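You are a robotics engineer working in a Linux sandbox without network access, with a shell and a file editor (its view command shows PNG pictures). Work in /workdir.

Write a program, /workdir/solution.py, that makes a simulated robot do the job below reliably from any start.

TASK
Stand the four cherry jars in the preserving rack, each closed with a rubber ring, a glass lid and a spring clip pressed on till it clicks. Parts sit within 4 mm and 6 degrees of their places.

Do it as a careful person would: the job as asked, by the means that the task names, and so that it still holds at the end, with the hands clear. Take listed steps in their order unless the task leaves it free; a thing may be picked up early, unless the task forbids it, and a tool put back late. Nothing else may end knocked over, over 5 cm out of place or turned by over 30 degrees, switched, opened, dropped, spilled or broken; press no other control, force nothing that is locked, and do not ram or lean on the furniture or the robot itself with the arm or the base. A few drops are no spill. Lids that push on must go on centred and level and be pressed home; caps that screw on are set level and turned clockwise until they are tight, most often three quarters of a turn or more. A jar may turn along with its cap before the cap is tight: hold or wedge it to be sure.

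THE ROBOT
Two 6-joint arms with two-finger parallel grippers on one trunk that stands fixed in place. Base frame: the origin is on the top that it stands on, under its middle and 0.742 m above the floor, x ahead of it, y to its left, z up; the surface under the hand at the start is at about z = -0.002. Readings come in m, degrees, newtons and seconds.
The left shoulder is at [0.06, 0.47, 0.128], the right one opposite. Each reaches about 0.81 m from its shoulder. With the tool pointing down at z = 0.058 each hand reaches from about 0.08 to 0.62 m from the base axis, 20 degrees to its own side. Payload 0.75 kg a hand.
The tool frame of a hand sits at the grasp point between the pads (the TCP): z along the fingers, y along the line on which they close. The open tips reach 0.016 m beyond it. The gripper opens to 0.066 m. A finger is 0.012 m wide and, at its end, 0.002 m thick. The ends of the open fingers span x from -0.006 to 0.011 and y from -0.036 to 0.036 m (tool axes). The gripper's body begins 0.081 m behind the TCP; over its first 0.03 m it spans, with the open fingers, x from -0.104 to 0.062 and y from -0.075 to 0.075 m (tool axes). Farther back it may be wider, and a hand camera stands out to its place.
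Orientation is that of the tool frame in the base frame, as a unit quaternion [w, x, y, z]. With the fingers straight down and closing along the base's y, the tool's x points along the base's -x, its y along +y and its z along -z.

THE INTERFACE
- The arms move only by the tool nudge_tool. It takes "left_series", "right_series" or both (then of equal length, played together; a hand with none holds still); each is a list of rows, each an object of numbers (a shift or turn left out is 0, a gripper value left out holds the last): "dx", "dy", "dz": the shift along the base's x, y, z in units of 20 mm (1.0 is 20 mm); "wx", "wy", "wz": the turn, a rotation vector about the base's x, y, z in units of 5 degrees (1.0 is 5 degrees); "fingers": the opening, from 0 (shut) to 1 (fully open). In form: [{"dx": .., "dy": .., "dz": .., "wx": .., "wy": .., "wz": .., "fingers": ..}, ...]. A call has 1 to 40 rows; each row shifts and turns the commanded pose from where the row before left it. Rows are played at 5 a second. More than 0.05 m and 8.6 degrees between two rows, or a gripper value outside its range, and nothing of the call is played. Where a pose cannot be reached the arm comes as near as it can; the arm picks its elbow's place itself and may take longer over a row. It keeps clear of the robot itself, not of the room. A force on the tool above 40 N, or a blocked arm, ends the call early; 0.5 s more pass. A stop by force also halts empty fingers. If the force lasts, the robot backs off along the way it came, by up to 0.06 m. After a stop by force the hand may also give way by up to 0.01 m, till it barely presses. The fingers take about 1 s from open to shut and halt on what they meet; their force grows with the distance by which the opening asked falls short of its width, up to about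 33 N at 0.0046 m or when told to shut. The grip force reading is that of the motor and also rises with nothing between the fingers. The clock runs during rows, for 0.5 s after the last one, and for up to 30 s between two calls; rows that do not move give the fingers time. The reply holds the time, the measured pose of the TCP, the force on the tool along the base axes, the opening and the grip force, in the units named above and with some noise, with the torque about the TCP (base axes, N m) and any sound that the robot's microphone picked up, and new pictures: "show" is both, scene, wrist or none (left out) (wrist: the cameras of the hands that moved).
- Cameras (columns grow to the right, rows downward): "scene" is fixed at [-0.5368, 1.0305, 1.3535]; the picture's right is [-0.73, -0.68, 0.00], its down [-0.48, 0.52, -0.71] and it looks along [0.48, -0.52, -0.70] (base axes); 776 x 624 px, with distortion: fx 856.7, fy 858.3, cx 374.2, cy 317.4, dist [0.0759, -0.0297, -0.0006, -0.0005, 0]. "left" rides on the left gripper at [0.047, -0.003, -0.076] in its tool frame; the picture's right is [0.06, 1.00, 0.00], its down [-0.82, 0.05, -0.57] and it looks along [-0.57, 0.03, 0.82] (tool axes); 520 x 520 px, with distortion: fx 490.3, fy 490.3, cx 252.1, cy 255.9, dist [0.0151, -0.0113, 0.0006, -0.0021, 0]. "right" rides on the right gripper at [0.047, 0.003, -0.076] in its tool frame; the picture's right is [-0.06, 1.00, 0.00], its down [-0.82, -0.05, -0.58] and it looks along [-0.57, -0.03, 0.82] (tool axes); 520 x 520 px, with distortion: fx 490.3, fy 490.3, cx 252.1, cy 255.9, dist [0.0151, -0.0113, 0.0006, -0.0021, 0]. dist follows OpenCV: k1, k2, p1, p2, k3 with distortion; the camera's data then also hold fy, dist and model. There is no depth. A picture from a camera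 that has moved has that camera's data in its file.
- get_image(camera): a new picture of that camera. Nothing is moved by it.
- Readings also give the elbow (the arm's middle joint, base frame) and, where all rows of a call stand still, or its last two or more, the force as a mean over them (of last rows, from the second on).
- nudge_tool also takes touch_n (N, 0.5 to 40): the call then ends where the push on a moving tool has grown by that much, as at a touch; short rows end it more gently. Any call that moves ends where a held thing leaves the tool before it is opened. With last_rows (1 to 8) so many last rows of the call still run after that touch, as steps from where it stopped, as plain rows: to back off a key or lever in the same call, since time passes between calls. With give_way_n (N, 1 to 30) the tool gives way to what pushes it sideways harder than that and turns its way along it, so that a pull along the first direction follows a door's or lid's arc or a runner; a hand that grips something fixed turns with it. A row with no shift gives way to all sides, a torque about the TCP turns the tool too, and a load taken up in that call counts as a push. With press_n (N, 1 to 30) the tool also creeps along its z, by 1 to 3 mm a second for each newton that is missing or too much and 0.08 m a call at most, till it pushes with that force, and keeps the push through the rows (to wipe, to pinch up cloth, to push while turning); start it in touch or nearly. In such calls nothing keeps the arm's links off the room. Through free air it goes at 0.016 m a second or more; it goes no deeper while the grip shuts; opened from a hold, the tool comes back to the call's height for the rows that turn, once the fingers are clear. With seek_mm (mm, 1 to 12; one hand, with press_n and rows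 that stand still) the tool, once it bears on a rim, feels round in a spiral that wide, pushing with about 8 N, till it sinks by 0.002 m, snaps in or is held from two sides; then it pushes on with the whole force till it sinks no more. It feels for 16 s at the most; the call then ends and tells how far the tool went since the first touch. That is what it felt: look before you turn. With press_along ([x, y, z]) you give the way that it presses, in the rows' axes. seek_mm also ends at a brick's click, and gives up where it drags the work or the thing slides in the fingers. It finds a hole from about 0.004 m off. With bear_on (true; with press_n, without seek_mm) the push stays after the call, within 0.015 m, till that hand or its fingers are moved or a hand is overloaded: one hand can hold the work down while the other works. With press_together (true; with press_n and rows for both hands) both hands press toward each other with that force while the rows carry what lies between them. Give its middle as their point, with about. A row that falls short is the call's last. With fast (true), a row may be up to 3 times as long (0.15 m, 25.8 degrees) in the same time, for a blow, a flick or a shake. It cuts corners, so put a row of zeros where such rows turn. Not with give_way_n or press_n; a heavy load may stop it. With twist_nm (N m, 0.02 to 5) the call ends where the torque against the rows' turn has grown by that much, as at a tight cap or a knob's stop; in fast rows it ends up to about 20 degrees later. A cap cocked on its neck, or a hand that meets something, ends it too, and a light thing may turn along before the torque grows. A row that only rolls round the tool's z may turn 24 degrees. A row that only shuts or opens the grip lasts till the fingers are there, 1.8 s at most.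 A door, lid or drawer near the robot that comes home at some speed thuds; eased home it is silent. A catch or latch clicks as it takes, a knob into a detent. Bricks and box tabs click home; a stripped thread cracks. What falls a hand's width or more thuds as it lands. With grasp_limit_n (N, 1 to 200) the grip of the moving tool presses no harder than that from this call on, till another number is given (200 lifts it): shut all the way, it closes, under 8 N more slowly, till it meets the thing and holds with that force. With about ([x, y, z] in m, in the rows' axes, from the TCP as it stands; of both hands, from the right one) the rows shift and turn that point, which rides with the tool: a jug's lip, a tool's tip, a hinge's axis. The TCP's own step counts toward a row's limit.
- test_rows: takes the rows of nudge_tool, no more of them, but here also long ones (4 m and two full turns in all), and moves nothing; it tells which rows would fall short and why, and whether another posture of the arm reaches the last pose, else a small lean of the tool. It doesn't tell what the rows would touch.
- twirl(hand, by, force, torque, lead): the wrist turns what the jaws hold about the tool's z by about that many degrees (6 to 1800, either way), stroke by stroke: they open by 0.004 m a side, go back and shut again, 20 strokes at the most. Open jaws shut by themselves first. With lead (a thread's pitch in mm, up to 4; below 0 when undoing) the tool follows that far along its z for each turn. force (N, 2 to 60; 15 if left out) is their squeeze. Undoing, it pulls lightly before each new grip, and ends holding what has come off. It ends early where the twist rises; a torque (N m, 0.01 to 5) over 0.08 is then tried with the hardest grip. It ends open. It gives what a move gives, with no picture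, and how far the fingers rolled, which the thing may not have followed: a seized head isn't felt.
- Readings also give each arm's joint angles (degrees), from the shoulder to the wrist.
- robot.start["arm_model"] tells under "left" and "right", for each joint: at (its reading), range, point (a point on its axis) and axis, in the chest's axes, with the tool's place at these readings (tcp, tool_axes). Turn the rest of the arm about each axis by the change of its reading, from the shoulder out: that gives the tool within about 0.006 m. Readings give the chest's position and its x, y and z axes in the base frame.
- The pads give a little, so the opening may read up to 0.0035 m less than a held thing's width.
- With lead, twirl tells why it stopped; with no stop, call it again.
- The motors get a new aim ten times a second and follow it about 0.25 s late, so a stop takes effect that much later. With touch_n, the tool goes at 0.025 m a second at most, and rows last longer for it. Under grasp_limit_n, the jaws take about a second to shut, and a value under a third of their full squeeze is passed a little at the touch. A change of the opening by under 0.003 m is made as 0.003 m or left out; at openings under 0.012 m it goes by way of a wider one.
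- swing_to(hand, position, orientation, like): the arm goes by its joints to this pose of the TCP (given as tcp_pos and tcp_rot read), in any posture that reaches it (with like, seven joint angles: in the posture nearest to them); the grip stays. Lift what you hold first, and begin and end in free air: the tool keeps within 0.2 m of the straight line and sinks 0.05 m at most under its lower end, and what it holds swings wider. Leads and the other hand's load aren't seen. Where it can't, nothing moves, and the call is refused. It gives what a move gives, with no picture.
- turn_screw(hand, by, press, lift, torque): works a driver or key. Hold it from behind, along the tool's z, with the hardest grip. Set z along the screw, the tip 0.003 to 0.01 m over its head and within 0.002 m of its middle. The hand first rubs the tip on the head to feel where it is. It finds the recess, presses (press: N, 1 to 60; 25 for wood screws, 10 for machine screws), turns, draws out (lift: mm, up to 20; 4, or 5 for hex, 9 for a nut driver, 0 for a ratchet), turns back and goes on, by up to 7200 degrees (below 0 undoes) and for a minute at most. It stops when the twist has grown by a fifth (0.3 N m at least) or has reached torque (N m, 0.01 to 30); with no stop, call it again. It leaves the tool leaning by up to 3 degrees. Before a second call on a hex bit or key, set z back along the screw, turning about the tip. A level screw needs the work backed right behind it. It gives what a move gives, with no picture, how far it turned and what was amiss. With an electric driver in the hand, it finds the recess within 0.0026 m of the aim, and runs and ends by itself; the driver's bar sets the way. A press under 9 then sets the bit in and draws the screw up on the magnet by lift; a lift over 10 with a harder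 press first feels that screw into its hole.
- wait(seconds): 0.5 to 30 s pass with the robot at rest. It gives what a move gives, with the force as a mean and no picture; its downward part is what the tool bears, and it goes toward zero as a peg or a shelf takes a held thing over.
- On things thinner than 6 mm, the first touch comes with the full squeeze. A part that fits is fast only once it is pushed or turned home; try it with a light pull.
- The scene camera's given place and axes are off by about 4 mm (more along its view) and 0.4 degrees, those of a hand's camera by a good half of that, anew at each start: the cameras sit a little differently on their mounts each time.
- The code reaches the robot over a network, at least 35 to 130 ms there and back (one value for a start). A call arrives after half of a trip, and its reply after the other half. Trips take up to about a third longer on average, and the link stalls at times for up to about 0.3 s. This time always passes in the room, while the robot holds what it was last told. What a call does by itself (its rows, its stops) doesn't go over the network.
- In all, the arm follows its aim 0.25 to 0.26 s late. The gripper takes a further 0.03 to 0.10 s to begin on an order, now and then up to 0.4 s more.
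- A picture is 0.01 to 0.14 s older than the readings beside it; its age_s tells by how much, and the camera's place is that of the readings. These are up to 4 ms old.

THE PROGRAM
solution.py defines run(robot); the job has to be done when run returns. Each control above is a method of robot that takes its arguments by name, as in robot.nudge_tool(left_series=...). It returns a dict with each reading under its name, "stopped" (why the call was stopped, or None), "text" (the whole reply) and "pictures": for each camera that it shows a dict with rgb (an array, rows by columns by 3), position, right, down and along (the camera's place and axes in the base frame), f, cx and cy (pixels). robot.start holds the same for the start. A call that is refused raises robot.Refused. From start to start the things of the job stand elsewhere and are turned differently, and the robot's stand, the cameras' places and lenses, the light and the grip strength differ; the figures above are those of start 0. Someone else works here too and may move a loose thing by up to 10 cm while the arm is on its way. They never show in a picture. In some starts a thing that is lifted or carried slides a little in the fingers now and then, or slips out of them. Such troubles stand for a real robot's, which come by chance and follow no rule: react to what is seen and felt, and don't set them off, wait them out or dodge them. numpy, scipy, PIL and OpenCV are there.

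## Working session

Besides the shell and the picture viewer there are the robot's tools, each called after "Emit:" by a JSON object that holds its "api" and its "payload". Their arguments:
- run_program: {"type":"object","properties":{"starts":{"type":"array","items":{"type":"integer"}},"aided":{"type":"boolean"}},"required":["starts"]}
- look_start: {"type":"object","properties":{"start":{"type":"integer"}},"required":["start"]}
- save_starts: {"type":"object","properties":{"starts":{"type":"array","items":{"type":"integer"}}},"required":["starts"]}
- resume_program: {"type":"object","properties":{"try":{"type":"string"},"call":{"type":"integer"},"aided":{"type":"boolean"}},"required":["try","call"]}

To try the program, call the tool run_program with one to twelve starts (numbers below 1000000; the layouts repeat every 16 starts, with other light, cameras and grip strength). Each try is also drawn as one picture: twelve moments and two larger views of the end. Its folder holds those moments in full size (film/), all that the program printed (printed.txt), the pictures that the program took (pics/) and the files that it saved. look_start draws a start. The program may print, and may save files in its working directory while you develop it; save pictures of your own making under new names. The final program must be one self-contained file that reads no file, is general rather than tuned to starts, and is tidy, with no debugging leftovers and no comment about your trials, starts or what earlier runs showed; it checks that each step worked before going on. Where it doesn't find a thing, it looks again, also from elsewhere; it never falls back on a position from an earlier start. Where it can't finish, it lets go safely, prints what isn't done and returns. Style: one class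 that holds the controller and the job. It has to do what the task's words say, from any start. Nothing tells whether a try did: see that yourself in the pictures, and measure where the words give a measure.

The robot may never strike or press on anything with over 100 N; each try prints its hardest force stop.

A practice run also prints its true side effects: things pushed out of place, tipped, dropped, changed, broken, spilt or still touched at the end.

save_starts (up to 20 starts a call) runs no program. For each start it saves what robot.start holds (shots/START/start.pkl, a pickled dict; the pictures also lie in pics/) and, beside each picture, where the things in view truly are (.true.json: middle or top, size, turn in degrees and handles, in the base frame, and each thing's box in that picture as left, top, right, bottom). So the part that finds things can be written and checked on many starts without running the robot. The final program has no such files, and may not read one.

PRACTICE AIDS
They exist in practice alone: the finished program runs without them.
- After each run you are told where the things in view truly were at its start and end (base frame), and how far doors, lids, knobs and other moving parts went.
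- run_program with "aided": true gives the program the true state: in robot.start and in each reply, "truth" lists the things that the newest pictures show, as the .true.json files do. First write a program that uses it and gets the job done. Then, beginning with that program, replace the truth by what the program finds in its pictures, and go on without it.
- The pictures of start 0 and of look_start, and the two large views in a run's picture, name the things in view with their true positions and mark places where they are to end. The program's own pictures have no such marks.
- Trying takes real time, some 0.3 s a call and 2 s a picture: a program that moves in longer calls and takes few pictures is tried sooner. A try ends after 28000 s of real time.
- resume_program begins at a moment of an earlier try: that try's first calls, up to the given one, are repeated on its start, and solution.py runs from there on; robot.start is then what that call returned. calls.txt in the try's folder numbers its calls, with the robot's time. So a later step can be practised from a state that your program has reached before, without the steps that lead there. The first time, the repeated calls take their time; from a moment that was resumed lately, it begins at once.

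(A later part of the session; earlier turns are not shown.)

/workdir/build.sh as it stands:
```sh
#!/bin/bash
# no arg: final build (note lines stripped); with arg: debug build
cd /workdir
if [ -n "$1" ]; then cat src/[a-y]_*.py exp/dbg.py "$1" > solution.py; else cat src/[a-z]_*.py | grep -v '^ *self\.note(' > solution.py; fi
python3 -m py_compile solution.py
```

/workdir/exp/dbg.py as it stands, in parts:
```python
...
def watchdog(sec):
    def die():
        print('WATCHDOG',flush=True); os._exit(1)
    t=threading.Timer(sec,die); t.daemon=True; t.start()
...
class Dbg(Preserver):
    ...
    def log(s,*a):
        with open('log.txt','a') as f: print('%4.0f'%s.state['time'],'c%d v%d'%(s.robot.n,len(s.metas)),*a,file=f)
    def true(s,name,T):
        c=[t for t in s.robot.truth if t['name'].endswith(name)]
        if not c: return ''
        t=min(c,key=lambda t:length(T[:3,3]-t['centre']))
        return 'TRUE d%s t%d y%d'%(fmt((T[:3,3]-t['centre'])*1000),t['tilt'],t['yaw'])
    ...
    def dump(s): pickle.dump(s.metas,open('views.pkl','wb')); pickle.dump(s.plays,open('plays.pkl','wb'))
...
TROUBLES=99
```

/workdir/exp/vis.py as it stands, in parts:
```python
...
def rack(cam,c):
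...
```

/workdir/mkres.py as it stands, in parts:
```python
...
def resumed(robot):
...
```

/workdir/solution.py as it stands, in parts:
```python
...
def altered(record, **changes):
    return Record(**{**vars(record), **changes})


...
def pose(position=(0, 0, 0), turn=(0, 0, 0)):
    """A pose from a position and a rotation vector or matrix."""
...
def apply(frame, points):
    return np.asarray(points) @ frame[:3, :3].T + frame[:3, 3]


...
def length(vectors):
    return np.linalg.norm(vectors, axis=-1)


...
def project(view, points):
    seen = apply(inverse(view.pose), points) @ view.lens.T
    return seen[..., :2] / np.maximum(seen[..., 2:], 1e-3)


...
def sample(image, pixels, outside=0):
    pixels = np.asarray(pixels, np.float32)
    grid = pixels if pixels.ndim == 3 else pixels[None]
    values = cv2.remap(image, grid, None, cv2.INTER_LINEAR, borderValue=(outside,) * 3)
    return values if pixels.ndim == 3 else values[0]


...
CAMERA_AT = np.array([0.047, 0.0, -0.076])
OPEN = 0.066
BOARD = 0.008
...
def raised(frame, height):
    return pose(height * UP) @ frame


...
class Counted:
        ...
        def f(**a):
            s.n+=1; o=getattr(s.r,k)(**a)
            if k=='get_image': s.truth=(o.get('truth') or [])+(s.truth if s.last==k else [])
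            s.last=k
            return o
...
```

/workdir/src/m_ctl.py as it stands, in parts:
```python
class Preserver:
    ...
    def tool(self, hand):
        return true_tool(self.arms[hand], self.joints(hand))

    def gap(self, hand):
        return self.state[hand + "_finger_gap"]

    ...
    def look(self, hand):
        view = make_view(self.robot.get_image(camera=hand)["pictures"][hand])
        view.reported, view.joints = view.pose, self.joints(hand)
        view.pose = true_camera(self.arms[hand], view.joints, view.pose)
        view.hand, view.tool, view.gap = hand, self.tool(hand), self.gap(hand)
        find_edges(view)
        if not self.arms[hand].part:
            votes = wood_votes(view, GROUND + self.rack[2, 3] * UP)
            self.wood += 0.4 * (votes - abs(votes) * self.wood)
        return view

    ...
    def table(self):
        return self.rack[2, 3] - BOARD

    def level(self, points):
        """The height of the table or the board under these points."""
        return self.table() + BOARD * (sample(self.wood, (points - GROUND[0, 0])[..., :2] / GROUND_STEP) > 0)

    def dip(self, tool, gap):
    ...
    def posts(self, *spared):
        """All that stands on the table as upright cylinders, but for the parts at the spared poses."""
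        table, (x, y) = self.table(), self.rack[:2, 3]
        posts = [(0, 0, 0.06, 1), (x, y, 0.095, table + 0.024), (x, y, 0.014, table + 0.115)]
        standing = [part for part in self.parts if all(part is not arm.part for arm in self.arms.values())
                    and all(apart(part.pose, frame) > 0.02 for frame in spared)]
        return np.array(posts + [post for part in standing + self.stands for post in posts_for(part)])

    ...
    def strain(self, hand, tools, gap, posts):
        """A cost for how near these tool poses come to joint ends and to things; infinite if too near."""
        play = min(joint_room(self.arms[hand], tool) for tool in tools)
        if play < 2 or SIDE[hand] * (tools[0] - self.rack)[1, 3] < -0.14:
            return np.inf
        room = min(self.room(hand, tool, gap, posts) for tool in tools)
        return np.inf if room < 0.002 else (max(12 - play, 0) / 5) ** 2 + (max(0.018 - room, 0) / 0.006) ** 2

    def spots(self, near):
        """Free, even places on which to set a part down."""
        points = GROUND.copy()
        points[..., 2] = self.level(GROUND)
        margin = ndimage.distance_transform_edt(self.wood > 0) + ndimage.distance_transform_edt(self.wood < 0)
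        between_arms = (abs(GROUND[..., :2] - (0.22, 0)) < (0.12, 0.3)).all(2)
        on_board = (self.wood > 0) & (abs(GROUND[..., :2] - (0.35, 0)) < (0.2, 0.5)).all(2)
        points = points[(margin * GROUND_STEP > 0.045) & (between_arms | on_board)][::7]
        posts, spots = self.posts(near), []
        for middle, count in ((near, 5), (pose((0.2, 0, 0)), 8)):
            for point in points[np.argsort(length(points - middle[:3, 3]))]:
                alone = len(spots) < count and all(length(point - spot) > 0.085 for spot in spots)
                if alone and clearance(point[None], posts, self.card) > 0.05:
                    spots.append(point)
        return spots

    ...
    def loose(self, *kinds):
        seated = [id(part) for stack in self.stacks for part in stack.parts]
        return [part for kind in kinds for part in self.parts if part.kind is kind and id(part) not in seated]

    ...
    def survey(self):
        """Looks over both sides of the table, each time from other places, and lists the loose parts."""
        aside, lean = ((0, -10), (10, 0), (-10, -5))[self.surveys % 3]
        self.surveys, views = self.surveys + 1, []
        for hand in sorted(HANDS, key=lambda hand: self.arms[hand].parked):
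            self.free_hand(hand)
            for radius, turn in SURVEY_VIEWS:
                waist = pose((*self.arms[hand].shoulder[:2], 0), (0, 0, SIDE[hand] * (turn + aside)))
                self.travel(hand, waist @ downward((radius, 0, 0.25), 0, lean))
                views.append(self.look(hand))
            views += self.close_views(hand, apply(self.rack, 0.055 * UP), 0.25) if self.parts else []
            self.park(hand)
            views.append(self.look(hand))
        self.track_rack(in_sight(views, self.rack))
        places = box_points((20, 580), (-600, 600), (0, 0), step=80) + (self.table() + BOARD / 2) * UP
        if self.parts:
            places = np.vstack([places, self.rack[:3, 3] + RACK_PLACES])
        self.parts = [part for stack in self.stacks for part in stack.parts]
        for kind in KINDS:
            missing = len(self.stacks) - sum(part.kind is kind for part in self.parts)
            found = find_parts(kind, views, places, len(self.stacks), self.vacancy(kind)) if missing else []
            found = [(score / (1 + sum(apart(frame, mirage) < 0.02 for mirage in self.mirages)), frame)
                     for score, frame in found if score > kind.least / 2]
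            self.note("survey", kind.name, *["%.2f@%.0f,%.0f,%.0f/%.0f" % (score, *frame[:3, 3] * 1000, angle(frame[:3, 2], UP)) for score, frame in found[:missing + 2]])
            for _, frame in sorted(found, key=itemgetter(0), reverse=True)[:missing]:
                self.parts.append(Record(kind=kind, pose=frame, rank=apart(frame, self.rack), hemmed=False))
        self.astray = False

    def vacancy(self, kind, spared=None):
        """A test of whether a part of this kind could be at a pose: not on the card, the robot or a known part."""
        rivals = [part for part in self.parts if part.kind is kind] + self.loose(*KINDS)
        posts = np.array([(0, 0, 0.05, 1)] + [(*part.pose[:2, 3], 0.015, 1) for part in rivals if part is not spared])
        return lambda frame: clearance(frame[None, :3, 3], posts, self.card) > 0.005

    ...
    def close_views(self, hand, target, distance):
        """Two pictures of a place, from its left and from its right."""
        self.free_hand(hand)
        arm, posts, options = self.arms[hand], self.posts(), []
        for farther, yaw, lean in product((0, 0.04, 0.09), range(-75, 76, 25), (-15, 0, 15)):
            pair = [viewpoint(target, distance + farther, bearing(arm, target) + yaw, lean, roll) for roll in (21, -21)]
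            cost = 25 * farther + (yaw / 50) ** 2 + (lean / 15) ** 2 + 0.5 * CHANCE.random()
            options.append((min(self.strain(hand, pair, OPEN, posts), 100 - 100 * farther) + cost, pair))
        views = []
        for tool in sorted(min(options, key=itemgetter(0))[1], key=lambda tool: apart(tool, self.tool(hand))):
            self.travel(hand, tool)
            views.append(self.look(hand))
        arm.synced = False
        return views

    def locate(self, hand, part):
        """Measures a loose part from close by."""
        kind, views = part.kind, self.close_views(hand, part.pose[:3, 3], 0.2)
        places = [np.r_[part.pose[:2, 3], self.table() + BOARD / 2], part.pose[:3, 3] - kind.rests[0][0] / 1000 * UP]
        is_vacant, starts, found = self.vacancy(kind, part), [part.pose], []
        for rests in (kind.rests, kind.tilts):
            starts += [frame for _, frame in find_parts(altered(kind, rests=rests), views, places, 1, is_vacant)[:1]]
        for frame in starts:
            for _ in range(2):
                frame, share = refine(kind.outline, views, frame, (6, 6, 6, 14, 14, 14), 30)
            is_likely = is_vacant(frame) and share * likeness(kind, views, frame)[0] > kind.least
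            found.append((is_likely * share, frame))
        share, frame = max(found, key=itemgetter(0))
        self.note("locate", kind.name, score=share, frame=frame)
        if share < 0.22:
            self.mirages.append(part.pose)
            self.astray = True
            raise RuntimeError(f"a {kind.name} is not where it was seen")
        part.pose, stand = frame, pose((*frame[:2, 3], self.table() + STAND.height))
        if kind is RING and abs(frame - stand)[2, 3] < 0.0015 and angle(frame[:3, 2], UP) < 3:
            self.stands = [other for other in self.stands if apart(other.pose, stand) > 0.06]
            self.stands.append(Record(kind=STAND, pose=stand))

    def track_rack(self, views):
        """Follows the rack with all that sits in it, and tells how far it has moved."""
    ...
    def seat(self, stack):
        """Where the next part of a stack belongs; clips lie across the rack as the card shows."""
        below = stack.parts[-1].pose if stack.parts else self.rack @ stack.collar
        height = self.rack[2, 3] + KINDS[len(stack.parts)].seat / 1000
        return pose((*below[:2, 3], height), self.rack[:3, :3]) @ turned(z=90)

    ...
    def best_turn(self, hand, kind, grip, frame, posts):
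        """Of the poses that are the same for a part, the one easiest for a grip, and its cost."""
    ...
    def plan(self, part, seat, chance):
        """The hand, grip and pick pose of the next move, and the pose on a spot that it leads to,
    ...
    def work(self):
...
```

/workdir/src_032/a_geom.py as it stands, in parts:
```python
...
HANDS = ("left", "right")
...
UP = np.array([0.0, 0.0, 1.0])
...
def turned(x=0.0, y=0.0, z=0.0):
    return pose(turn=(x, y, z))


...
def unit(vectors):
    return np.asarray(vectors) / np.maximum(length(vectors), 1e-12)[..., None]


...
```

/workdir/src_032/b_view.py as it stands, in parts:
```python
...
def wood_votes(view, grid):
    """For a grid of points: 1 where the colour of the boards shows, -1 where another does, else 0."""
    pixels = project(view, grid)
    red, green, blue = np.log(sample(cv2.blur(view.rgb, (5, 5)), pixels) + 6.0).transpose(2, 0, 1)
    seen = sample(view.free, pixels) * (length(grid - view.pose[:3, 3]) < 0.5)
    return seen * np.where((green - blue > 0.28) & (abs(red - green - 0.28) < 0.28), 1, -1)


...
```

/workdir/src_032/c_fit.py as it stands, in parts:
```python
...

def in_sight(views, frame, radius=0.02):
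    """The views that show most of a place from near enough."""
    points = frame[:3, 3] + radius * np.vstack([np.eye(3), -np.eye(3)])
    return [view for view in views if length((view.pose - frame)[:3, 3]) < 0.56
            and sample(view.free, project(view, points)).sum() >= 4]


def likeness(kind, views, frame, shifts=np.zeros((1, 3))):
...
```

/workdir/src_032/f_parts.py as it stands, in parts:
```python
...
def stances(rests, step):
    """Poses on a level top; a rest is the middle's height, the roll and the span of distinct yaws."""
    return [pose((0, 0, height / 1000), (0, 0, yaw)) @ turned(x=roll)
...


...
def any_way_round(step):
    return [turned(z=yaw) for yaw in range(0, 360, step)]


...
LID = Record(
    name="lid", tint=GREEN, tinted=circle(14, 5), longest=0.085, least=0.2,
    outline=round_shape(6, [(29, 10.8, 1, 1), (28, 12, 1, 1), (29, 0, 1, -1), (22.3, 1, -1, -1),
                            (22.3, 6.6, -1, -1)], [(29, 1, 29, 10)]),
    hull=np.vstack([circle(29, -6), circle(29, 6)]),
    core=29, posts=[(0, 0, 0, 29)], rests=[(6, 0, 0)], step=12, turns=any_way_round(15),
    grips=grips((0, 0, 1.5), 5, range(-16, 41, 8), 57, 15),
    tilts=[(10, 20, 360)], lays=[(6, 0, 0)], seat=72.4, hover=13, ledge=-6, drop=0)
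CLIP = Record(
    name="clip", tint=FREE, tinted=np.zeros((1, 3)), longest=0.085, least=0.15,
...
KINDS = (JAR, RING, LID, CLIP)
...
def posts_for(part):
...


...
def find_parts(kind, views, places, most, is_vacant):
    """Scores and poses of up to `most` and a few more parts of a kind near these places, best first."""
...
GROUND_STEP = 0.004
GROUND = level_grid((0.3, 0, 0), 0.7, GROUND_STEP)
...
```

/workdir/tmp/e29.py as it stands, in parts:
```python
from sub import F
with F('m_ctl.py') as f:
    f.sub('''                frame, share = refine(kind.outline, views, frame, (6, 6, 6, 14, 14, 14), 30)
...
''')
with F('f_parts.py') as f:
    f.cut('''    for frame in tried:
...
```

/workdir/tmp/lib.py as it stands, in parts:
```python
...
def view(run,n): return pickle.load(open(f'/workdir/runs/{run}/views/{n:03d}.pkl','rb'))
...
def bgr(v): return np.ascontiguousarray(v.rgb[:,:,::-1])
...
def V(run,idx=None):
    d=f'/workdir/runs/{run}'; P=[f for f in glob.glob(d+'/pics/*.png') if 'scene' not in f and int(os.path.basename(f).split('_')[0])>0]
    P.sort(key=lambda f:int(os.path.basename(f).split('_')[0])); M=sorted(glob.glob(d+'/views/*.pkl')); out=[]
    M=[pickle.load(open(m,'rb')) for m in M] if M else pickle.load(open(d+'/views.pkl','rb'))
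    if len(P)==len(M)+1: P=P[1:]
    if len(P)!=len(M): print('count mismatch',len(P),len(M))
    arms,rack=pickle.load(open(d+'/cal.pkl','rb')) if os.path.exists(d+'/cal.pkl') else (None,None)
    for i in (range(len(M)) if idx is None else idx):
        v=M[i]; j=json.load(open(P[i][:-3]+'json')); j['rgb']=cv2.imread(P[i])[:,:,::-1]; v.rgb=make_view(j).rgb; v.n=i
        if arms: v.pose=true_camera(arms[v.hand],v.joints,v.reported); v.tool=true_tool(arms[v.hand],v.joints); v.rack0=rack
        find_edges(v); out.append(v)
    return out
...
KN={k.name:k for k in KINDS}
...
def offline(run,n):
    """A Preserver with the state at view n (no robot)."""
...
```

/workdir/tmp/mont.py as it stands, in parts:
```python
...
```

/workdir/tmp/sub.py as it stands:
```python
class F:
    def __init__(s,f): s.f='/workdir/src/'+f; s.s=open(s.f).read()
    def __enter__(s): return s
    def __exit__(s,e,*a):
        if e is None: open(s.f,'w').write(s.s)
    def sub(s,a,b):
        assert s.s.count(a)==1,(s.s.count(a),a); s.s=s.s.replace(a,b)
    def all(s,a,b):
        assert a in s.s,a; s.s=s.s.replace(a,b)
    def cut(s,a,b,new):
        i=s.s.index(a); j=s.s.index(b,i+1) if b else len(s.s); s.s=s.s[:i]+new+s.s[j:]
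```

View /workdir/tmp/m.png

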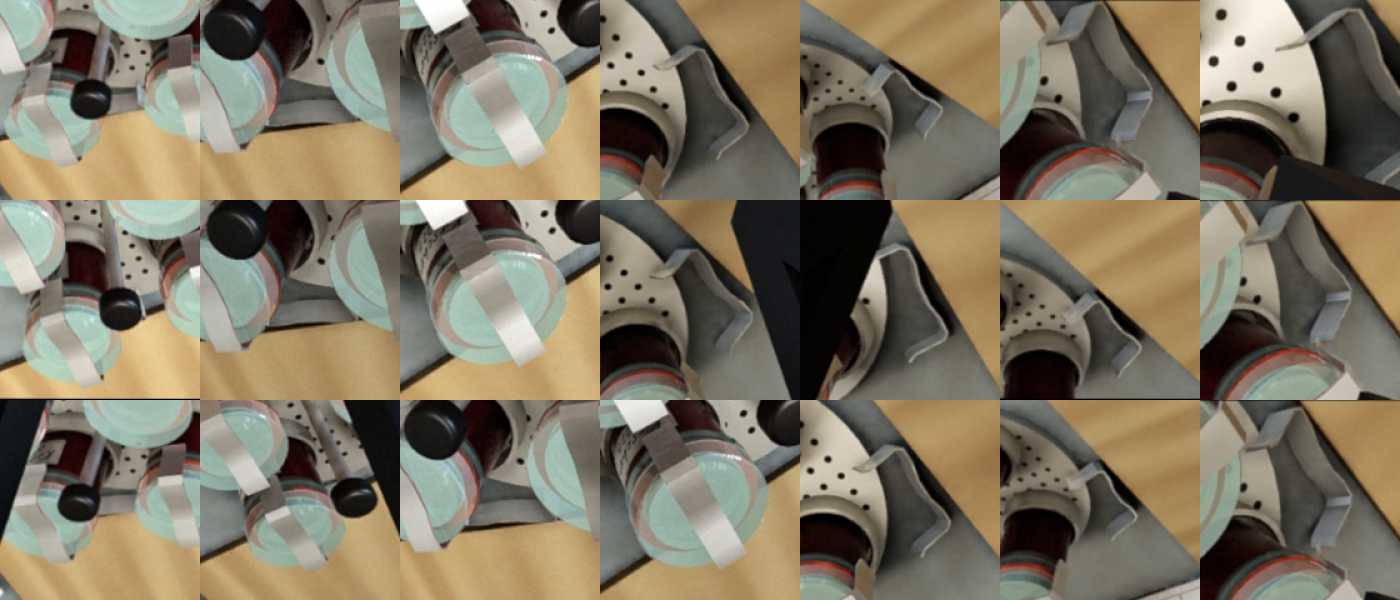

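```bash
cd /workdir && for a in "800015 1020 1160" "51208 1300 1430"; do set -- $a; awk -v a=$2 -v b=$3 '$1+0>=a && $1+0<=b' runs/033_start$1/log.txt | grep -v "rack share\|sits jar\|creep take" | awk '!/sits ring/ || !/off=\[[01]\.[0-9] -?[01]\.?[0-9]? [01]/' | sed 's/frame=//;s/score=//;s/share=//;s/before.*step0=[^]]*]//' | cut -c1-130; echo; done
```

```text
1022 c480 v155 pre 0.70 step=[-0.3 -0.1 0.1 0 0 0] 
1038 c491 v157 held ring 0.60 step=[-1.8 0 3.1 0.3 0.7 0]  (370.5 5.1 88.9 t0.8 y-63) TRUE d[0.5 -0.9 0.9] t1 y-167
1040 c493 v157   creep put_on 2 [0.6 -0.7 0.3] F [-3.8 -7.1 -1.9]
1042 c494 v157   creep put_on 1 [0.6 -0.5 1.4] F [4.7 6.8 1.7]
1043 c495 v157   fingers let_go 66.0 0.1 [-1.3 0.5 -3.1]
1054 c500 v159 sits ring 0.52 bare=0.11 off=[0.4 3.5 8.3] (369.6 7.3 70.1 t8.3 y90) TRUE d[0.6 -0.7 0.1] t8 y-168
1054 c500 v159 sits ring 0.42 bare=0.11 off=[2.2 -0.3 0.5] (286.1 92.8 66.3 t0.5 y89) TRUE d[0.1 -1.2 0.3] t0 y-24
1062 c505 v161 sits ring 0.49 bare=0.12 off=[0.5 3.6 8.1] (369.3 7.2 70.2 t8.1 y90) TRUE d[0.3 -0.8 0.2] t8 y-168
1062 c505 v161 TROUBLE a part does not sit in its place 
1079 c514 v163 sits ring 0.45 bare=0.22 off=[2.3 0.1 0.8] (286.2 92.7 66.7 t0.8 y89) TRUE d[0.2 -1.3 0.7] t0 y-24
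1087 c519 v165 locate ring 0.73 (369.7 7.3 70.0 t7.3 y90) TRUE d[0.7 -0.7 0] t8 y-168
1087 c519 v165 plan ring right 0 cost=[5.8 6.6 0] goals=1 (369.8 7.5 66.6 t0.0 y89) 
1105 c524 v166 pre 0.63 step=[-0.1 0.1 0.1 0 0 0] 
1110 c528 v166 TROUBLE the ring is squeezed 
1112 c529 v166   creep recover 1 [0.1 0.3 0] F [-2.5 -2.7 0.1]
1113 c530 v166   fingers let_go 66.0 0.1 [0.1 -0.1 0]
1132 c537 v168 locate ring 0.70 (369.8 8.5 66.7 t1.0 y-63) TRUE d[0.8 -0.5 0.7] t0 y-169
1148 c544 v170 sits ring 0.44 bare=0.12 off=[2.4 -0.3 0.5] (286.1 92.8 66.3 t0.5 y89) TRUE d[0.1 -1.2 0.3] t0 y-24
1159 c549 v172 locate ring 0.73 (216.2 -315.7 17.7 t1.1 y0) TRUE d[2.2 -1.7 -0.3] t0 y-90
1159 c549 v172 plan ring right 0 cost=[4.9 4.0 0] goals=1 (285.1 7.4 66.6 t0.0 y89) 

1319 c603 v202 held ring 0.39 step=[-0.3 -0.5 1.1 0.4 1.0 0]  (242.8 8.9 95.6 t1.2 y-163) TRUE d[-0.2 -0.1 0.6] t1 y93
1322 c605 v202   creep put_on 2 [0.3 -0.2 -0.1] F [-1.9 -5.3 -1.5]
1323 c606 v202   creep put_on 1 [0.8 0.4 0.8] F [0.6 0.7 1.3]
1325 c607 v202   fingers let_go 66.0 0.0 [0 -0.2 -1.7]
1335 c612 v204 sits ring 0.51 bare=0.12 off=[1.3 4.5 8.5] (244.5 7.4 77.4 t8.5 y77) TRUE d[-0.5 -0.6 0.4] t10 y93
1343 c617 v206 sits ring 0.50 bare=0.17 off=[1.2 4.6 7.7] (244.5 7.6 77.5 t7.7 y77) TRUE d[-0.5 -0.4 0.5] t10 y93
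1343 c617 v206 TROUBLE a part does not sit in its place 
1367 c631 v210 locate ring 0.66 (244.6 7.1 77.3 t9.1 y1) TRUE d[-0.4 -0.9 0.3] t10 y93
1367 c631 v210 plan ring left 0 cost=[5.7 4.5 0] goals=1 (244.0 8.5 72.8 t0.0 y77) 
1376 c634 v211 pre 0.64 step=[0 0.3 0.1 0 0 0.1] 
1381 c637 v211 TROUBLE the ring is squeezed 
1382 c638 v211   creep recover 1 [0 -0.1 0] F [0.9 -4.8 0.2]
1383 c639 v211   fingers let_go 66.0 0.1 [0 0 0]
1394 c644 v213 locate ring 0.74 (243.7 8.0 72.8 t0.6 y176) TRUE d[-0.3 -1.0 -0.2] t0 y93
1418 c656 v217 locate lid 0.66 (403.4 -139.5 13.2 t0.2 y-0) TRUE d[-0.6 -1.5 0.2] t0 y-89
1418 c656 v217 plan lid right 5 cost=[0.4 0.4 0] goals=1 (346.4 74.7 80.0 t0.0 y78) 
1424 c659 v218 pre 0.59 step=[0.2 0.1 0.1 0 0 0] 
1430 c663 v218   fingers take 57.5 12.7 [0.2 0 0.2]
```

```bash
cd /workdir/tmp && python3 - <<'E'
from sub import F
with F('f_parts.py') as f:
    f.sub("""    core=29, posts=[(0, 0, 0, 29)], rests=[(6, 0, 0)], step=12, turns=any_way_round(15),
    grips=grips((0, 0, 1.5), 5, range(-16, 41, 8), 57, 15),
    tilts=[(10, 20, 360)], lays=[(6, 0, 0)], seat=72.4, hover=13, ledge=-6, drop=0)
""","""    core=29, posts=[(0, 0, 0, 29)], rests=[(6, 0, 0), (6, 180, 0), (29, 90, 360)], step=12, turns=any_way_round(15),
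    grips=(grips((0, 0, 1.5), 5, range(-16, 41, 8), 57, 15)
           + grips((0, 0, -1.5), 4, (136, 180, 206, 214), 57, 15, seats=False)),
    tilts=[(10, 20, 360)], lays=[(6, 0, 0), (6, 180, 0), (29, 90, 360)], seat=72.4, hover=13, ledge=-6, drop=0)
""")
with F('c_fit.py') as f:
    f.sub('''def in_sight(views, frame, radius=0.02):
''','''def is_screened(point, eye, jars):
    """Whether another jar, given by its middle, stands between a point and the eye."""
    distances = length(np.linspace(point, eye, 30)[:, None] - jars)
    return ((distances[0] > 0.048) & (distances < 0.036)).any()


def in_sight(views, frame, radius=0.02):
''')
    f.sub("""            and sample(view.free, project(view, points)).sum() >= 4]
""","""            and sample(view.free, project(view, points)).sum() >= 4
            and not is_screened(frame[:3, 3], view.pose[:3, 3], view.jars)]
""")
with F('m_ctl.py') as f:
    f.sub("view.hand, view.tool, view.gap = hand, self.tool(hand), self.gap(hand)","view.hand, view.tool, view.gap, view.jars = hand, self.tool(hand), self.gap(hand), self.racked_jars()")
    f.sub('''        """The height of the table or the board under these points."""
        return self.table() + BOARD * (sample(self.wood, (points - GROUND[0, 0])[..., :2] / GROUND_STEP) > 0)
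''','''        """The height of the table, the board or the rack's plate under these points."""
        on_board = sample(self.wood, (points - GROUND[0, 0])[..., :2] / GROUND_STEP) > 0
        return self.table() + BOARD * (on_board | (length((points - self.rack[:3, 3])[..., :2]) < 0.098))

    def racked_jars(self):
        return np.array([stack.parts[0].pose[:3, 3] for stack in self.stacks if stack.parts]).reshape(-1, 3)
''')
    f.sub('''        table, (x, y) = self.table(), self.rack[:2, 3]
        posts = [(0, 0, 0.06, 1), (x, y, 0.095, table + 0.024), (x, y, 0.014, table + 0.115)]
''','''        trunk, knob = (0, 0, 0.06, 1), (*self.rack[:2, 3], 0.014, self.table() + 0.115)
        collars = [(*(self.rack @ stack.collar)[:2, 3], 0.033, self.table() + 0.024) for stack in self.stacks]
''')
    f.sub("return np.array(posts + [post for part in standing + self.stands for post in posts_for(part)])","return np.vstack([trunk, knob, collars, *map(posts_for, standing + self.stands)])")
    f.sub("""        points = points[(margin * GROUND_STEP > 0.045) & (between_arms | on_board)][::7]
""","""        off_rack = length(points - self.rack[:3, 3]) > 0.145
        points = points[(margin * GROUND_STEP > 0.045) & (between_arms | on_board) & off_rack][::7]
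""")
    f.sub("self.track_rack(in_sight(views, self.rack))","self.track_rack(in_sight(views, raised(self.rack, 0.07)))")
    f.sub("""        for rests in (kind.rests, kind.tilts):
            starts += [frame for _, frame in find_parts(altered(kind, rests=rests), views, places, 1, is_vacant)[:1]]
""","""        for rest in kind.rests + kind.tilts:
            starts += [frame for _, frame in find_parts(altered(kind, rests=[rest]), views, places, 1, is_vacant)[:1]]
""")
    f.sub("""            options.append((min(self.strain(hand, pair, OPEN, posts), 100 - 100 * farther) + cost, pair))
""","""            cost += 9 * sum(is_screened(target, apply(tool, CAMERA_AT), jars) for tool in pair)
            options.append((min(self.strain(hand, pair, OPEN, posts), 100 - 100 * farther) + cost, pair))
""")
    f.sub("        arm, posts, options = self.arms[hand], self.posts(), []\n","        arm, posts, jars, options = self.arms[hand], self.posts(), self.racked_jars(), []\n")
E
sed -i 's/        find_edges(v); out.append(v)/        v.jars=np.array([k[0][:3,3] for k in getattr(v,"stacks",[]) if k]).reshape(-1,3); find_edges(v); out.append(v)/' lib.py
cd .. && ./build.sh && grep -n "in_sight(" solution.py; cat tmp/p1.py
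```

```text
572:def in_sight(views, frame, radius=0.02):
590:        seeing = in_sight(views, pose(place + 0.015 * UP))
773:    found = [measure(kind, in_sight(views, frame), frame, (15, 15, 6, 8, 8, 15))
774:             for frame in tried if in_sight(views, frame)]
1072:        self.track_rack(in_sight(views, raised(self.rack, 0.07)))
1299:            self.check_hold(hand, views[:1] + in_sight(views[1:], target))
from lib import *
class P(Preserver):
    def note(s,*a,**k): s.last=(a,k); a[0]=="survey" and print(*a)
for st in map(int,sys.argv[1:]):
    s=P(Record(start=start(st))); tr=truths(st); r=[t for t in tr if 'rack' in t['name']][0]
    s.rack=pose((*r['centre'][:2],r['foot_top_z'][0]+0.008),(0,0,(r['yaw']+45)%90-45))
    if os.path.exists(f'../runs/010_start{st}'):
        v=V(f'010_start{st}'); s.rack=v[0].rack0
        s.card=candidates(CARD,v[:20],[s.rack[:3,3]+(x,y,-0.008) for x in (0.14,0.22) for y in (-0.08,0,0.08)])[0][1]
        it=iter(v[20:]); s.travel=s.park=s.free_hand=lambda *a:None
        def look(h):
            x=next(it); votes=wood_votes(x,GROUND+s.rack[2,3]*UP); s.wood+=0.4*(votes-abs(votes)*s.wood); return x
        s.look=look; t=time.time(); s.survey(); print(st,'survey',round(time.time()-t))
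    else: continue
    for _ in range(40):
        k=s.next_stack()
        if k is None: break
        if len(k.parts)==4: k.clicked=True; continue
        kind=KINDS[len(k.parts)]; part=min(s.loose(kind),key=lambda p:p.rank); t=time.time()
        s.wood[length(GROUND[...,:2]-part.pose[:2,3])<0.04]=ndimage.grey_closing(s.wood,25)[length(GROUND[...,:2]-part.pose[:2,3])<0.04]
        try: h,g,T,spot=s.plan(part,s.seat(k),0)
        except RuntimeError as e: print('   FAIL',e,ps(part.pose),k.collar[:2,3]); spot=None
        else: print('  ',*s.last[0][1:],np.round(s.last[1]['cost'],1),s.last[1]['goals'],ps(part.pose),'->',k.collar[:2,3]*1000 if spot is None else ps(spot),'%.1fs'%(time.time()-t)) if spot is not None and sum(s.last[1]["cost"])>19 or spot is None and sum(s.last[1]["cost"])>5.5 else 0
        if spot is None: part.pose=s.seat(k); k.parts.append(part)
        else: part.pose=spot; part.rank=-1
```

```bash
cd /workdir/tmp && cat > h7.py <<'E'
from lib import *
run,a,name=sys.argv[1],int(sys.argv[2]),sys.argv[3]
s,m=offline(run,a+5); it=iter(V(run,range(a,a+24))); s.travel=s.park=s.free_hand=lambda *a:None
def look(h):
    x=next(it); votes=wood_votes(x,GROUND+s.rack[2,3]*UP); s.wood+=0.4*(votes-abs(votes)*s.wood); return x
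s.look=look; t=time.time(); s.survey(); print(round(time.time()-t))
k=[k for k in s.stacks if len(k.parts)==[x.name for x in KINDS].index(name)][0]; part=s.loose(KN[name])[0]
for _ in range(4):
    t=time.time()
    try: h,g,T,spot=s.plan(part,s.seat(k),0)
    except RuntimeError as e: print(e); break
    print(round(time.time()-t))
    if spot is None: break
    part.pose=spot
E
export OMP_NUM_THREADS=1; (python3 h7.py 033_start600011 340 clip; python3 h7.py 033_start800015 261 lid) > h7.out 2>&1 & python3 p1.py 0 4 10 14 2>&1 | grep "survey lid\|FAIL\|Error\|survey [0-9]\| lid "; wait; cat h7.out
```

```text
survey lid 0.44@403,-276,13/1 0.40@447,-101,13/0 0.36@303,-188,13/0 0.31@496,-230,13/0
0 survey 26
survey lid 0.47@383,-367,11/1 0.44@302,-285,8/2 0.41@425,-142,11/0 0.40@293,-195,11/1
4 survey 25
survey lid 0.47@349,-285,8/1 0.43@320,-397,5/2 0.42@412,-181,8/1 0.35@451,-334,8/0 0.12@71,-364,27/89
10 survey 29
survey lid 0.36@437,-230,7/0 0.35@439,-87,6/1 0.35@321,-250,7/1 0.33@456,-351,4/10
14 survey 26
   lid right 7 [1.4 5.2 0. ] 1  439.2  -86.5    6.5    0.6    0.8 yaw -0.0 -> [43. 43.] 0.3s
rack {'share': np.float64(0.41), 'step': array([ 0.02,  0.06, -0.  , -0.  , -0.  , -0.1 ])}
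survey jar {}
survey ring {}
survey lid {}
survey clip 0.17@214,-631,14/3 0.16@309,-407,14/176 0.10@406,122,5/97 {}
17
plan clip right 4 {'cost': array([0.02, 0.  , 0.  ]), 'goals': np.int64(1), 'frame': ' 294.4   -1.1   73.7   -0.0    0.0 yaw 79.2'}
0
rack {'share': np.float64(0.37), 'step': array([ 0.03,  0.03, -0.  , -0.  ,  0.  ,  0.16])}
survey jar {}
survey ring {}
survey lid 0.31@198,3,-1/180 {}
survey clip 0.21@149,183,1/89 0.21@366,507,5/91 0.14@195,-597,11/178 0.13@2,-76,12/1 0.10@603,-555,10/12 {}
28
a lid cannot be reached
```

```bash
cd /workdir/tmp && python3 - <<'E'
from sub import F
with F('m_ctl.py') as f:
    f.sub("""            found = find_parts(kind, views, places, len(self.stacks), self.vacancy(kind)) if missing else []
""","""            sought = altered(kind, rests=kind.rests + kind.tilts) if self.surveys > 2 else kind
            found = find_parts(sought, views, places, len(self.stacks), self.vacancy(kind)) if missing else []
""")
E
cat > h8.py <<'E'
from lib import *
s,m=offline('033_start800015',286); part=s.loose(LID)[0]; posts=s.posts(part.pose); s.wood-=1; tb=s.table()
for name,F in (('inv',[pose((0.198,0.003,tb+.006))@turned(x=180)]),('edge',[pose((0.22,-0.2,tb))@t for t in stances([(29,90,360)],30)]),('edge2',[pose((0.15,0.1,tb))@t for t in stances([(29,90,360)],30)])):
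    posts=s.posts(part.pose,F[0])
    for h in HANDS:
        print(name,h,[(l,round(min(s.best_turn(h,LID,grips((0,0,-1.5 if l>90 else 1.5),4,(l,),57,15)[0],f,posts)[0] for f in F),1).__str__()) for l in ((-40,-32,32,40,48) if name!='inv' else ())+(128,136,144,206,214,220)])
E
python3 h8.py | tr -d "'"
```

```text
inv left [(128, inf), (136, inf), (144, 4.5), (206, 0.5), (214, 2.3), (220, 5.1)]
inv right [(128, inf), (136, inf), (144, 4.4), (206, 0.5), (214, 2.3), (220, 4.9)]
edge left [(-40, inf), (-32, inf), (32, inf), (40, inf), (48, inf), (128, inf), (136, inf), (144, inf), (206, inf), (214, inf), (220, inf)]
edge right [(-40, 1.8), (-32, 2.6), (32, inf), (40, inf), (48, 1.3), (128, 1.1), (136, 1.5), (144, 2.1), (206, inf), (214, inf), (220, inf)]
edge2 left [(-40, 1.9), (-32, 2.6), (32, inf), (40, inf), (48, 1.4), (128, 1.1), (136, 1.7), (144, 2.1), (206, inf), (214, inf), (220, inf)]
edge2 right [(-40, 5.2), (-32, 5.0), (32, inf), (40, inf), (48, 4.4), (128, 1.6), (136, 4.8), (144, 6.5), (206, inf), (214, inf), (220, inf)]
```

```bash
cd /workdir/tmp && python3 - <<'E'
from sub import F
with F('f_parts.py') as f:
    f.sub("5, range(-16, 41, 8), 57, 15)","5, range(-32, 41, 8), 57, 15)")
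    f.sub("(136, 180, 206, 214)","(142, 148, 180, 204)")
E
export OMP_NUM_THREADS=1; sed -i 's/^s.look=look; /s.look=look; s.surveys=3; /' h7.py; python3 h7.py 033_start600011 340 clip | tail -n +5 > h7.out & python3 h7.py 033_start800015 261 lid | tail -n +4; wait; cat h7.out
cd ..; cat > exp/k8.py <<'E'
LIMIT=9999; TROUBLES=6
def run(robot):
    watchdog(3000); s=resumed(robot); s.calibrate=lambda:None; s.surveys=3
    try: s.work()
    except Exception: traceback.print_exc(file=sys.stdout)
    s.dump()
E
python3 mkres.py 033_start800015 260 exp/k8.py
```

```text
survey lid 0.31@198,3,-1/180 {}
survey clip 0.21@149,183,1/89 0.21@366,507,5/91 0.14@195,-597,11/178 0.08@511,-120,11/133 {}
46
plan lid right 11 {'cost': array([ 1.75,  2.35, 15.11]), 'goals': np.int64(113), 'frame': ' 300.0 -136.0   30.4  -49.6   28.6 yaw -120.0'}
7
plan lid right 0 {'cost': array([2.35, 0.76, 0.  ]), 'goals': np.int64(1), 'frame': ' 285.2    6.5   73.8    0.0   -0.0 yaw 89.7'}
0
survey clip 0.24@405,123,9/123 0.17@214,-631,14/3 0.16@309,-407,14/176 {}
31
plan clip left 21 {'cost': array([ 0.83,  0.  , 29.91]), 'goals': np.int64(241), 'frame': ' 396.0  188.0   10.8   -0.0   57.3 yaw -180.0'}
12
plan clip left 18 {'cost': array([ 0.43,  2.86, 14.62]), 'goals': np.int64(241), 'frame': ' 396.0  188.0   18.9   -9.5   -5.5 yaw -60.0'}
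11
plan clip left 4 {'cost': array([2.62, 0.  , 0.  ]), 'goals': np.int64(1), 'frame': ' 294.4   -1.1   73.7   -0.0    0.0 yaw 79.2'}
0
call 881 close_views/locate
```

Emit:
{"api": "resume_program", "payload": {"try": "033_start800015", "call": 881, "aided": true}}

```text
start 800015: the program ran to its end; ended at 2564 s after 349 calls; force stops 0; side effects: none; picture: runs/034_start800015/film.png
truly, at the start (base frame, m): preserving rack middle [0.327, 0.052, 0.05], turned -91.0 degrees; cherry jar middle [0.433, 0.235, 0.037], turned 81.0 degrees; rubber ring middle [0.213, -0.118, 0.018], turned -90.0 degrees; glass lid middle [0.426, -0.299, 0.007], turned -63.0 degrees; cherry jar middle [0.363, 0.417, 0.037], turned 101.0 degrees; rubber ring middle [0.213, -0.216, 0.018], turned -90.0 degrees; glass lid middle [0.343, -0.326, 0.007], turned -84.0 degrees; cherry jar middle [0.469, 0.388, 0.037], turned -46.0 degrees; rubber ring middle [0.214, -0.314, 0.018], turned -90.0 degrees; glass lid middle [0.403, -0.117, 0.007], turned -90.0 degrees; cherry jar middle [0.332, 0.21, 0.037], turned 176.0 degrees; rubber ring middle [0.308, -0.118, 0.018], turned -90.0 degrees; glass lid middle [0.284, -0.19, 0.007], turned -115.0 degrees; spring clip middle [0.211, 0.509, 0.0], turned 7.0 degrees; spring clip middle [0.149, 0.186, 0.0], turned 89.0 degrees; spring clip middle [0.243, 0.194, 0.004], turned -24.0 degrees
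truly, at the end (base frame, m): preserving rack middle [0.327, 0.052, 0.05], turned -91.0 degrees; cherry jar middle [0.285, 0.007, 0.037], turned -37.0 degrees; rubber ring middle [0.286, 0.094, 0.066], turned -24.0 degrees; glass lid middle [0.369, 0.008, 0.073], turned -39.0 degrees; cherry jar middle [0.372, 0.093, 0.037], turned -78.0 degrees; rubber ring middle [0.369, 0.008, 0.066], turned -168.0 degrees; glass lid middle [0.285, 0.007, 0.073], turned 21.0 degrees; cherry jar middle [0.286, 0.094, 0.037], turned -71.0 degrees; rubber ring middle [0.285, 0.007, 0.066], turned -53.0 degrees; glass lid middle [0.372, 0.093, 0.073], turned -75.0 degrees; cherry jar middle [0.369, 0.009, 0.037], turned 161.0 degrees; rubber ring middle [0.372, 0.093, 0.066], turned 154.0 degrees; glass lid middle [0.286, 0.093, 0.073], turned -26.0 degrees; spring clip middle [0.286, 0.094, 0.069], turned -90.0 degrees; spring clip middle [0.285, 0.007, 0.069], turned -92.0 degrees; spring clip middle [0.369, 0.009, 0.069], turned 89.0 degrees
Jar 1: closed
Jar 2: closed
Jar 3: closed
Jar 4: closed
```

```bash
cd /workdir && grep "lid" runs/034_start800015/log.txt | grep -v "sits" | sed 's/frame=//;s/score=//;s/share=//;s/before.*step0=[^]]*]//' | cut -c1-150; python3 - <<'E'
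import re,glob,numpy as np
for k in ('jar','ring','lid','clip'):
    R=[]
    for f in glob.glob('runs/03[1-4]_*/log.txt')+glob.glob('runs/02[67]_*/log.txt'):
        for l in open(f):
            m=re.search(r'sits %s score=([\d.]+) bare=([\d.]+) .*TRUE d\[(\S+) (\S+) (\S+)\] t(\d+)'%k,l)
            if m:
                a=list(map(float,m.groups()))
                if np.hypot(a[2],a[3])<9 and abs(a[4])<4 and a[5]<4: R.append(a[:2])
    R=np.array(R); print(k,len(R),np.sort(R[:,0])[:8],np.percentile(R[:,0],[2,10,50]),np.sort(R[:,0]/np.maximum(R[:,1],.01))[:5].round(2))
E
```

```text
1914 c52 v24 survey lid 0.33@198,3,-1/180 
1962 c62 v28 locate lid 0.67 (198.1 2.6 -0.7 t179.8 y0) TRUE d[1.1 -2.4 0.3] t180 y58
1962 c62 v28 plan lid right 11 cost=[1.8 2.4 15.1] goals=113 (216.0 -168.0 30.4 t90.0 y-90) 
2009 c79 v31 held lid 0.46 step=[0.4 -0.2 0.1 0.1 -0.2 0]  (215.6 -167.3 52.7 t90.2 y57) TRUE d[1.6 -1.3 0.7] t90 y-77
2034 c91 v35 locate lid 0.40 (216.4 -166.9 29.8 t89.9 y180) TRUE d[1.4 -1.9 0.8] t90 y-90
2034 c91 v35 plan lid right 0 cost=[2.3 0.8 0] goals=1 (285.3 6.5 73.8 t0.0 y90) 
2072 c109 v38 held lid 0.39 step=[0.1 0.4 0.4 -0.1 -0.2 -0.1]  (285.4 6.7 94.4 t0.4 y-165) TRUE d[1.4 -1.3 0.4] t0 y20
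jar 1019 [0.04 0.04 0.04 0.04 0.04 0.05 0.05 0.05] [0.06 0.09 0.15] [4. 4. 4. 4. 4.]
ring 767 [0.18 0.18 0.18 0.18 0.25 0.26 0.27 0.27] [0.3  0.38 0.44] [1.64 1.65 1.69 1.7  1.72]
lid 1125 [0.11 0.11 0.11 0.12 0.12 0.12 0.13 0.15] [0.17 0.21 0.28] [2.   2.17 2.36 2.36 2.45]
clip 693 [0.13 0.15 0.15 0.15 0.15 0.16 0.16 0.16] [0.17 0.22 0.27] [1.15 1.18 1.2  1.24 1.24]
```

```bash
cd /workdir/tmp && cp -r ../src ../src_034 && cat > h9.py <<'E'
from lib import *
run='032_start57'; vs=V(run,range(21)); s,m=offline(run,30)
u,w=np.meshgrid(np.linspace(0.21,-0.21,900),np.linspace(0.3,0,640)); P=apply(s.card,np.stack([w*0.5,u,w*0.866],-1))
best=np.zeros(P.shape[:2]); out=np.zeros(P.shape,np.uint8)
for v in vs+V(run,range(21,41)):
    px=project(v,P); d=v.pose[:3,3]-P; q=sample(v.free,px)*(unit(d)@(s.card[:3,:3]@[-0.866,0,0.5]))/length(d)**2
    k=q>best; out[k]=sample(bgr(v),px)[k]; best=np.maximum(best,q)
last=V(run,[-1])[0]
cv2.imwrite('m.png',np.hstack([out,cv2.resize(bgr(last),(640,640))]))
E
python3 h9.py
```

```text
(no output)
```

View /workdir/tmp/m.png

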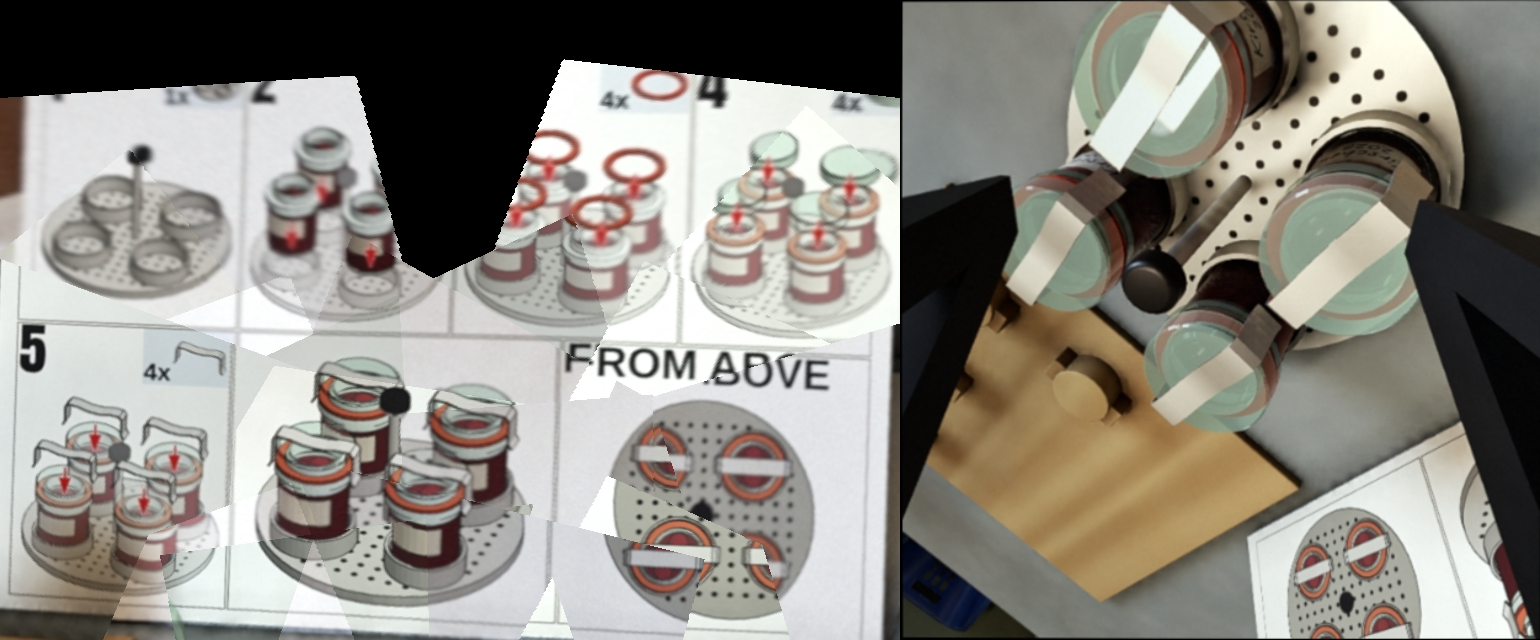

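```bash
cd /workdir && python3 - <<'E'
import json,glob
f=sorted(glob.glob('shots/0/pics/*scene*.true.json'))[0]; j=json.load(open(f)); print({k:(v if k!='things' else len(v)) for k,v in j.items()})
seen=set()
for t in j['things']:
    if t['name'] not in seen: seen.add(t['name']); print(t)
E
ls start0 start0/pics runs/032_start57 | head -40
```

```text
{'time_s': 0.0, 'things': 16}
{'name': 'preserving rack', 'centre': [0.376, 0.057, 0.055], 'size': [0.194, 0.194, 0.114], 'yaw': -76.0, 'tilt': 0, 'foot_top_z': [-0.002, 0.112], 'box': [363, 302, 412, 361]}
{'name': 'cherry jar', 'centre': [0.427, 0.266, 0.043], 'size': [0.058, 0.058, 0.073], 'yaw': -85.0, 'tilt': 0, 'foot_top_z': [0.006, 0.079], 'box': [267, 336, 296, 374]}
{'name': 'rubber ring', 'centre': [0.256, -0.14, 0.023], 'size': [0.057, 0.057, 0.002], 'yaw': -85.0, 'tilt': 0, 'foot_top_z': [0.022, 0.025], 'box': [454, 293, 479, 311]}
{'name': 'glass lid', 'centre': [0.491, -0.234, 0.012], 'size': [0.058, 0.058, 0.012], 'yaw': -49.0, 'tilt': 0, 'foot_top_z': [0.006, 0.018], 'box': [407, 232, 427, 249]}
{'name': 'spring clip', 'centre': [0.212, 0.511, 0.012], 'size': [0.067, 0.014, 0.028], 'yaw': -173.0, 'tilt': 180, 'foot_top_z': [-0.002, 0.026], 'box': [249, 481, 281, 511]}
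runs/032_start57:
cal.pkl
calls.txt
film
film.png
log.txt
pics
plays.pkl
printed.txt
solution.py
views.pkl

start0:
pics

start0/pics:
000_left.json
000_left.png
000_right.json
000_right.png
000_scene.json
000_scene.png
```

View /workdir/start0/pics/000_scene.png

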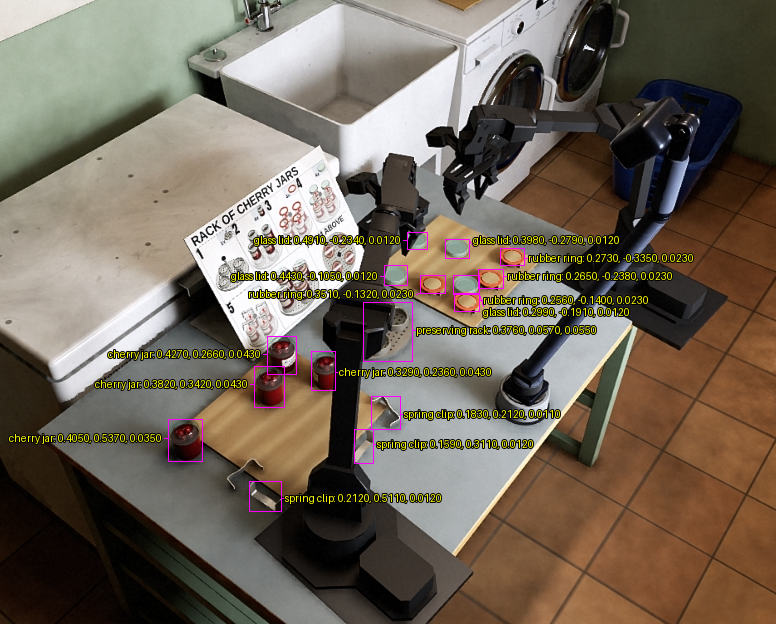

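```bash
cd /workdir; ./build.sh && wc solution.py && awk 'length>120{print FILENAME":"FNR": "$0}' solution.py; python3 -m pyflakes solution.py 2>&1 | head; python3 - <<'E'
import re,ast,collections
s=open('solution.py').read(); c=collections.Counter(re.findall(r'[A-Za-z_]\w*',s)); t=ast.parse(s); N=set()
for n in ast.walk(t):
    if isinstance(n,ast.FunctionDef):
        N.add(n.name); used={x.id for x in ast.walk(n) if isinstance(x,ast.Name) and isinstance(x.ctx,ast.Load)}
        for v in {x.id for x in ast.walk(n) if isinstance(x,ast.Name) and isinstance(x.ctx,ast.Store)}|{a.arg for a in n.args.args}:
            if v not in used and v!='_': print('unused',n.name,v)
    if isinstance(n,ast.keyword) and n.arg: N.add(n.arg)
    if isinstance(n,ast.Name) and isinstance(n.ctx,ast.Store): N.add(n.id)
    if isinstance(n,ast.Attribute) and isinstance(n.ctx,ast.Store): N.add(n.attr)
print([n for n in N if c[n]==1])
E
grep -n "#" solution.py | grep -v -- "-----"
```

```text
 1484  9170 75984 solution.py
solution.py:1247:         frame, share = fit_outline(kind.outline, [self.look(hand)], part.pose, (2, 2, 0.2, 0.2, 0.2, 1), reaches=(4, 3, 2, 2, 2))
solution.py:1455:         return min((stack for stack in self.stacks if not stack.clicked and stack.failures < 8), key=order, default=None)
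python3.13: No module named pyflakes
unused card_outline eye
['grasp_limit_n', 'deg', 'endpoint', 'borderValue', 'maxLineGap', 'distance_upper_bound', 'on_level', 'output_type', '__init__', 'minLineLength']
124:# Joint offsets, base shift (mm) and tilt, camera shift (mm) and turn.
718:    # A squeezed ring binds on its peg, so it comes off lying loose on the pads' upper edges.
1325:                if kind is CLIP:  # Fingers that open wide at once would take it aside before it has dropped.
```

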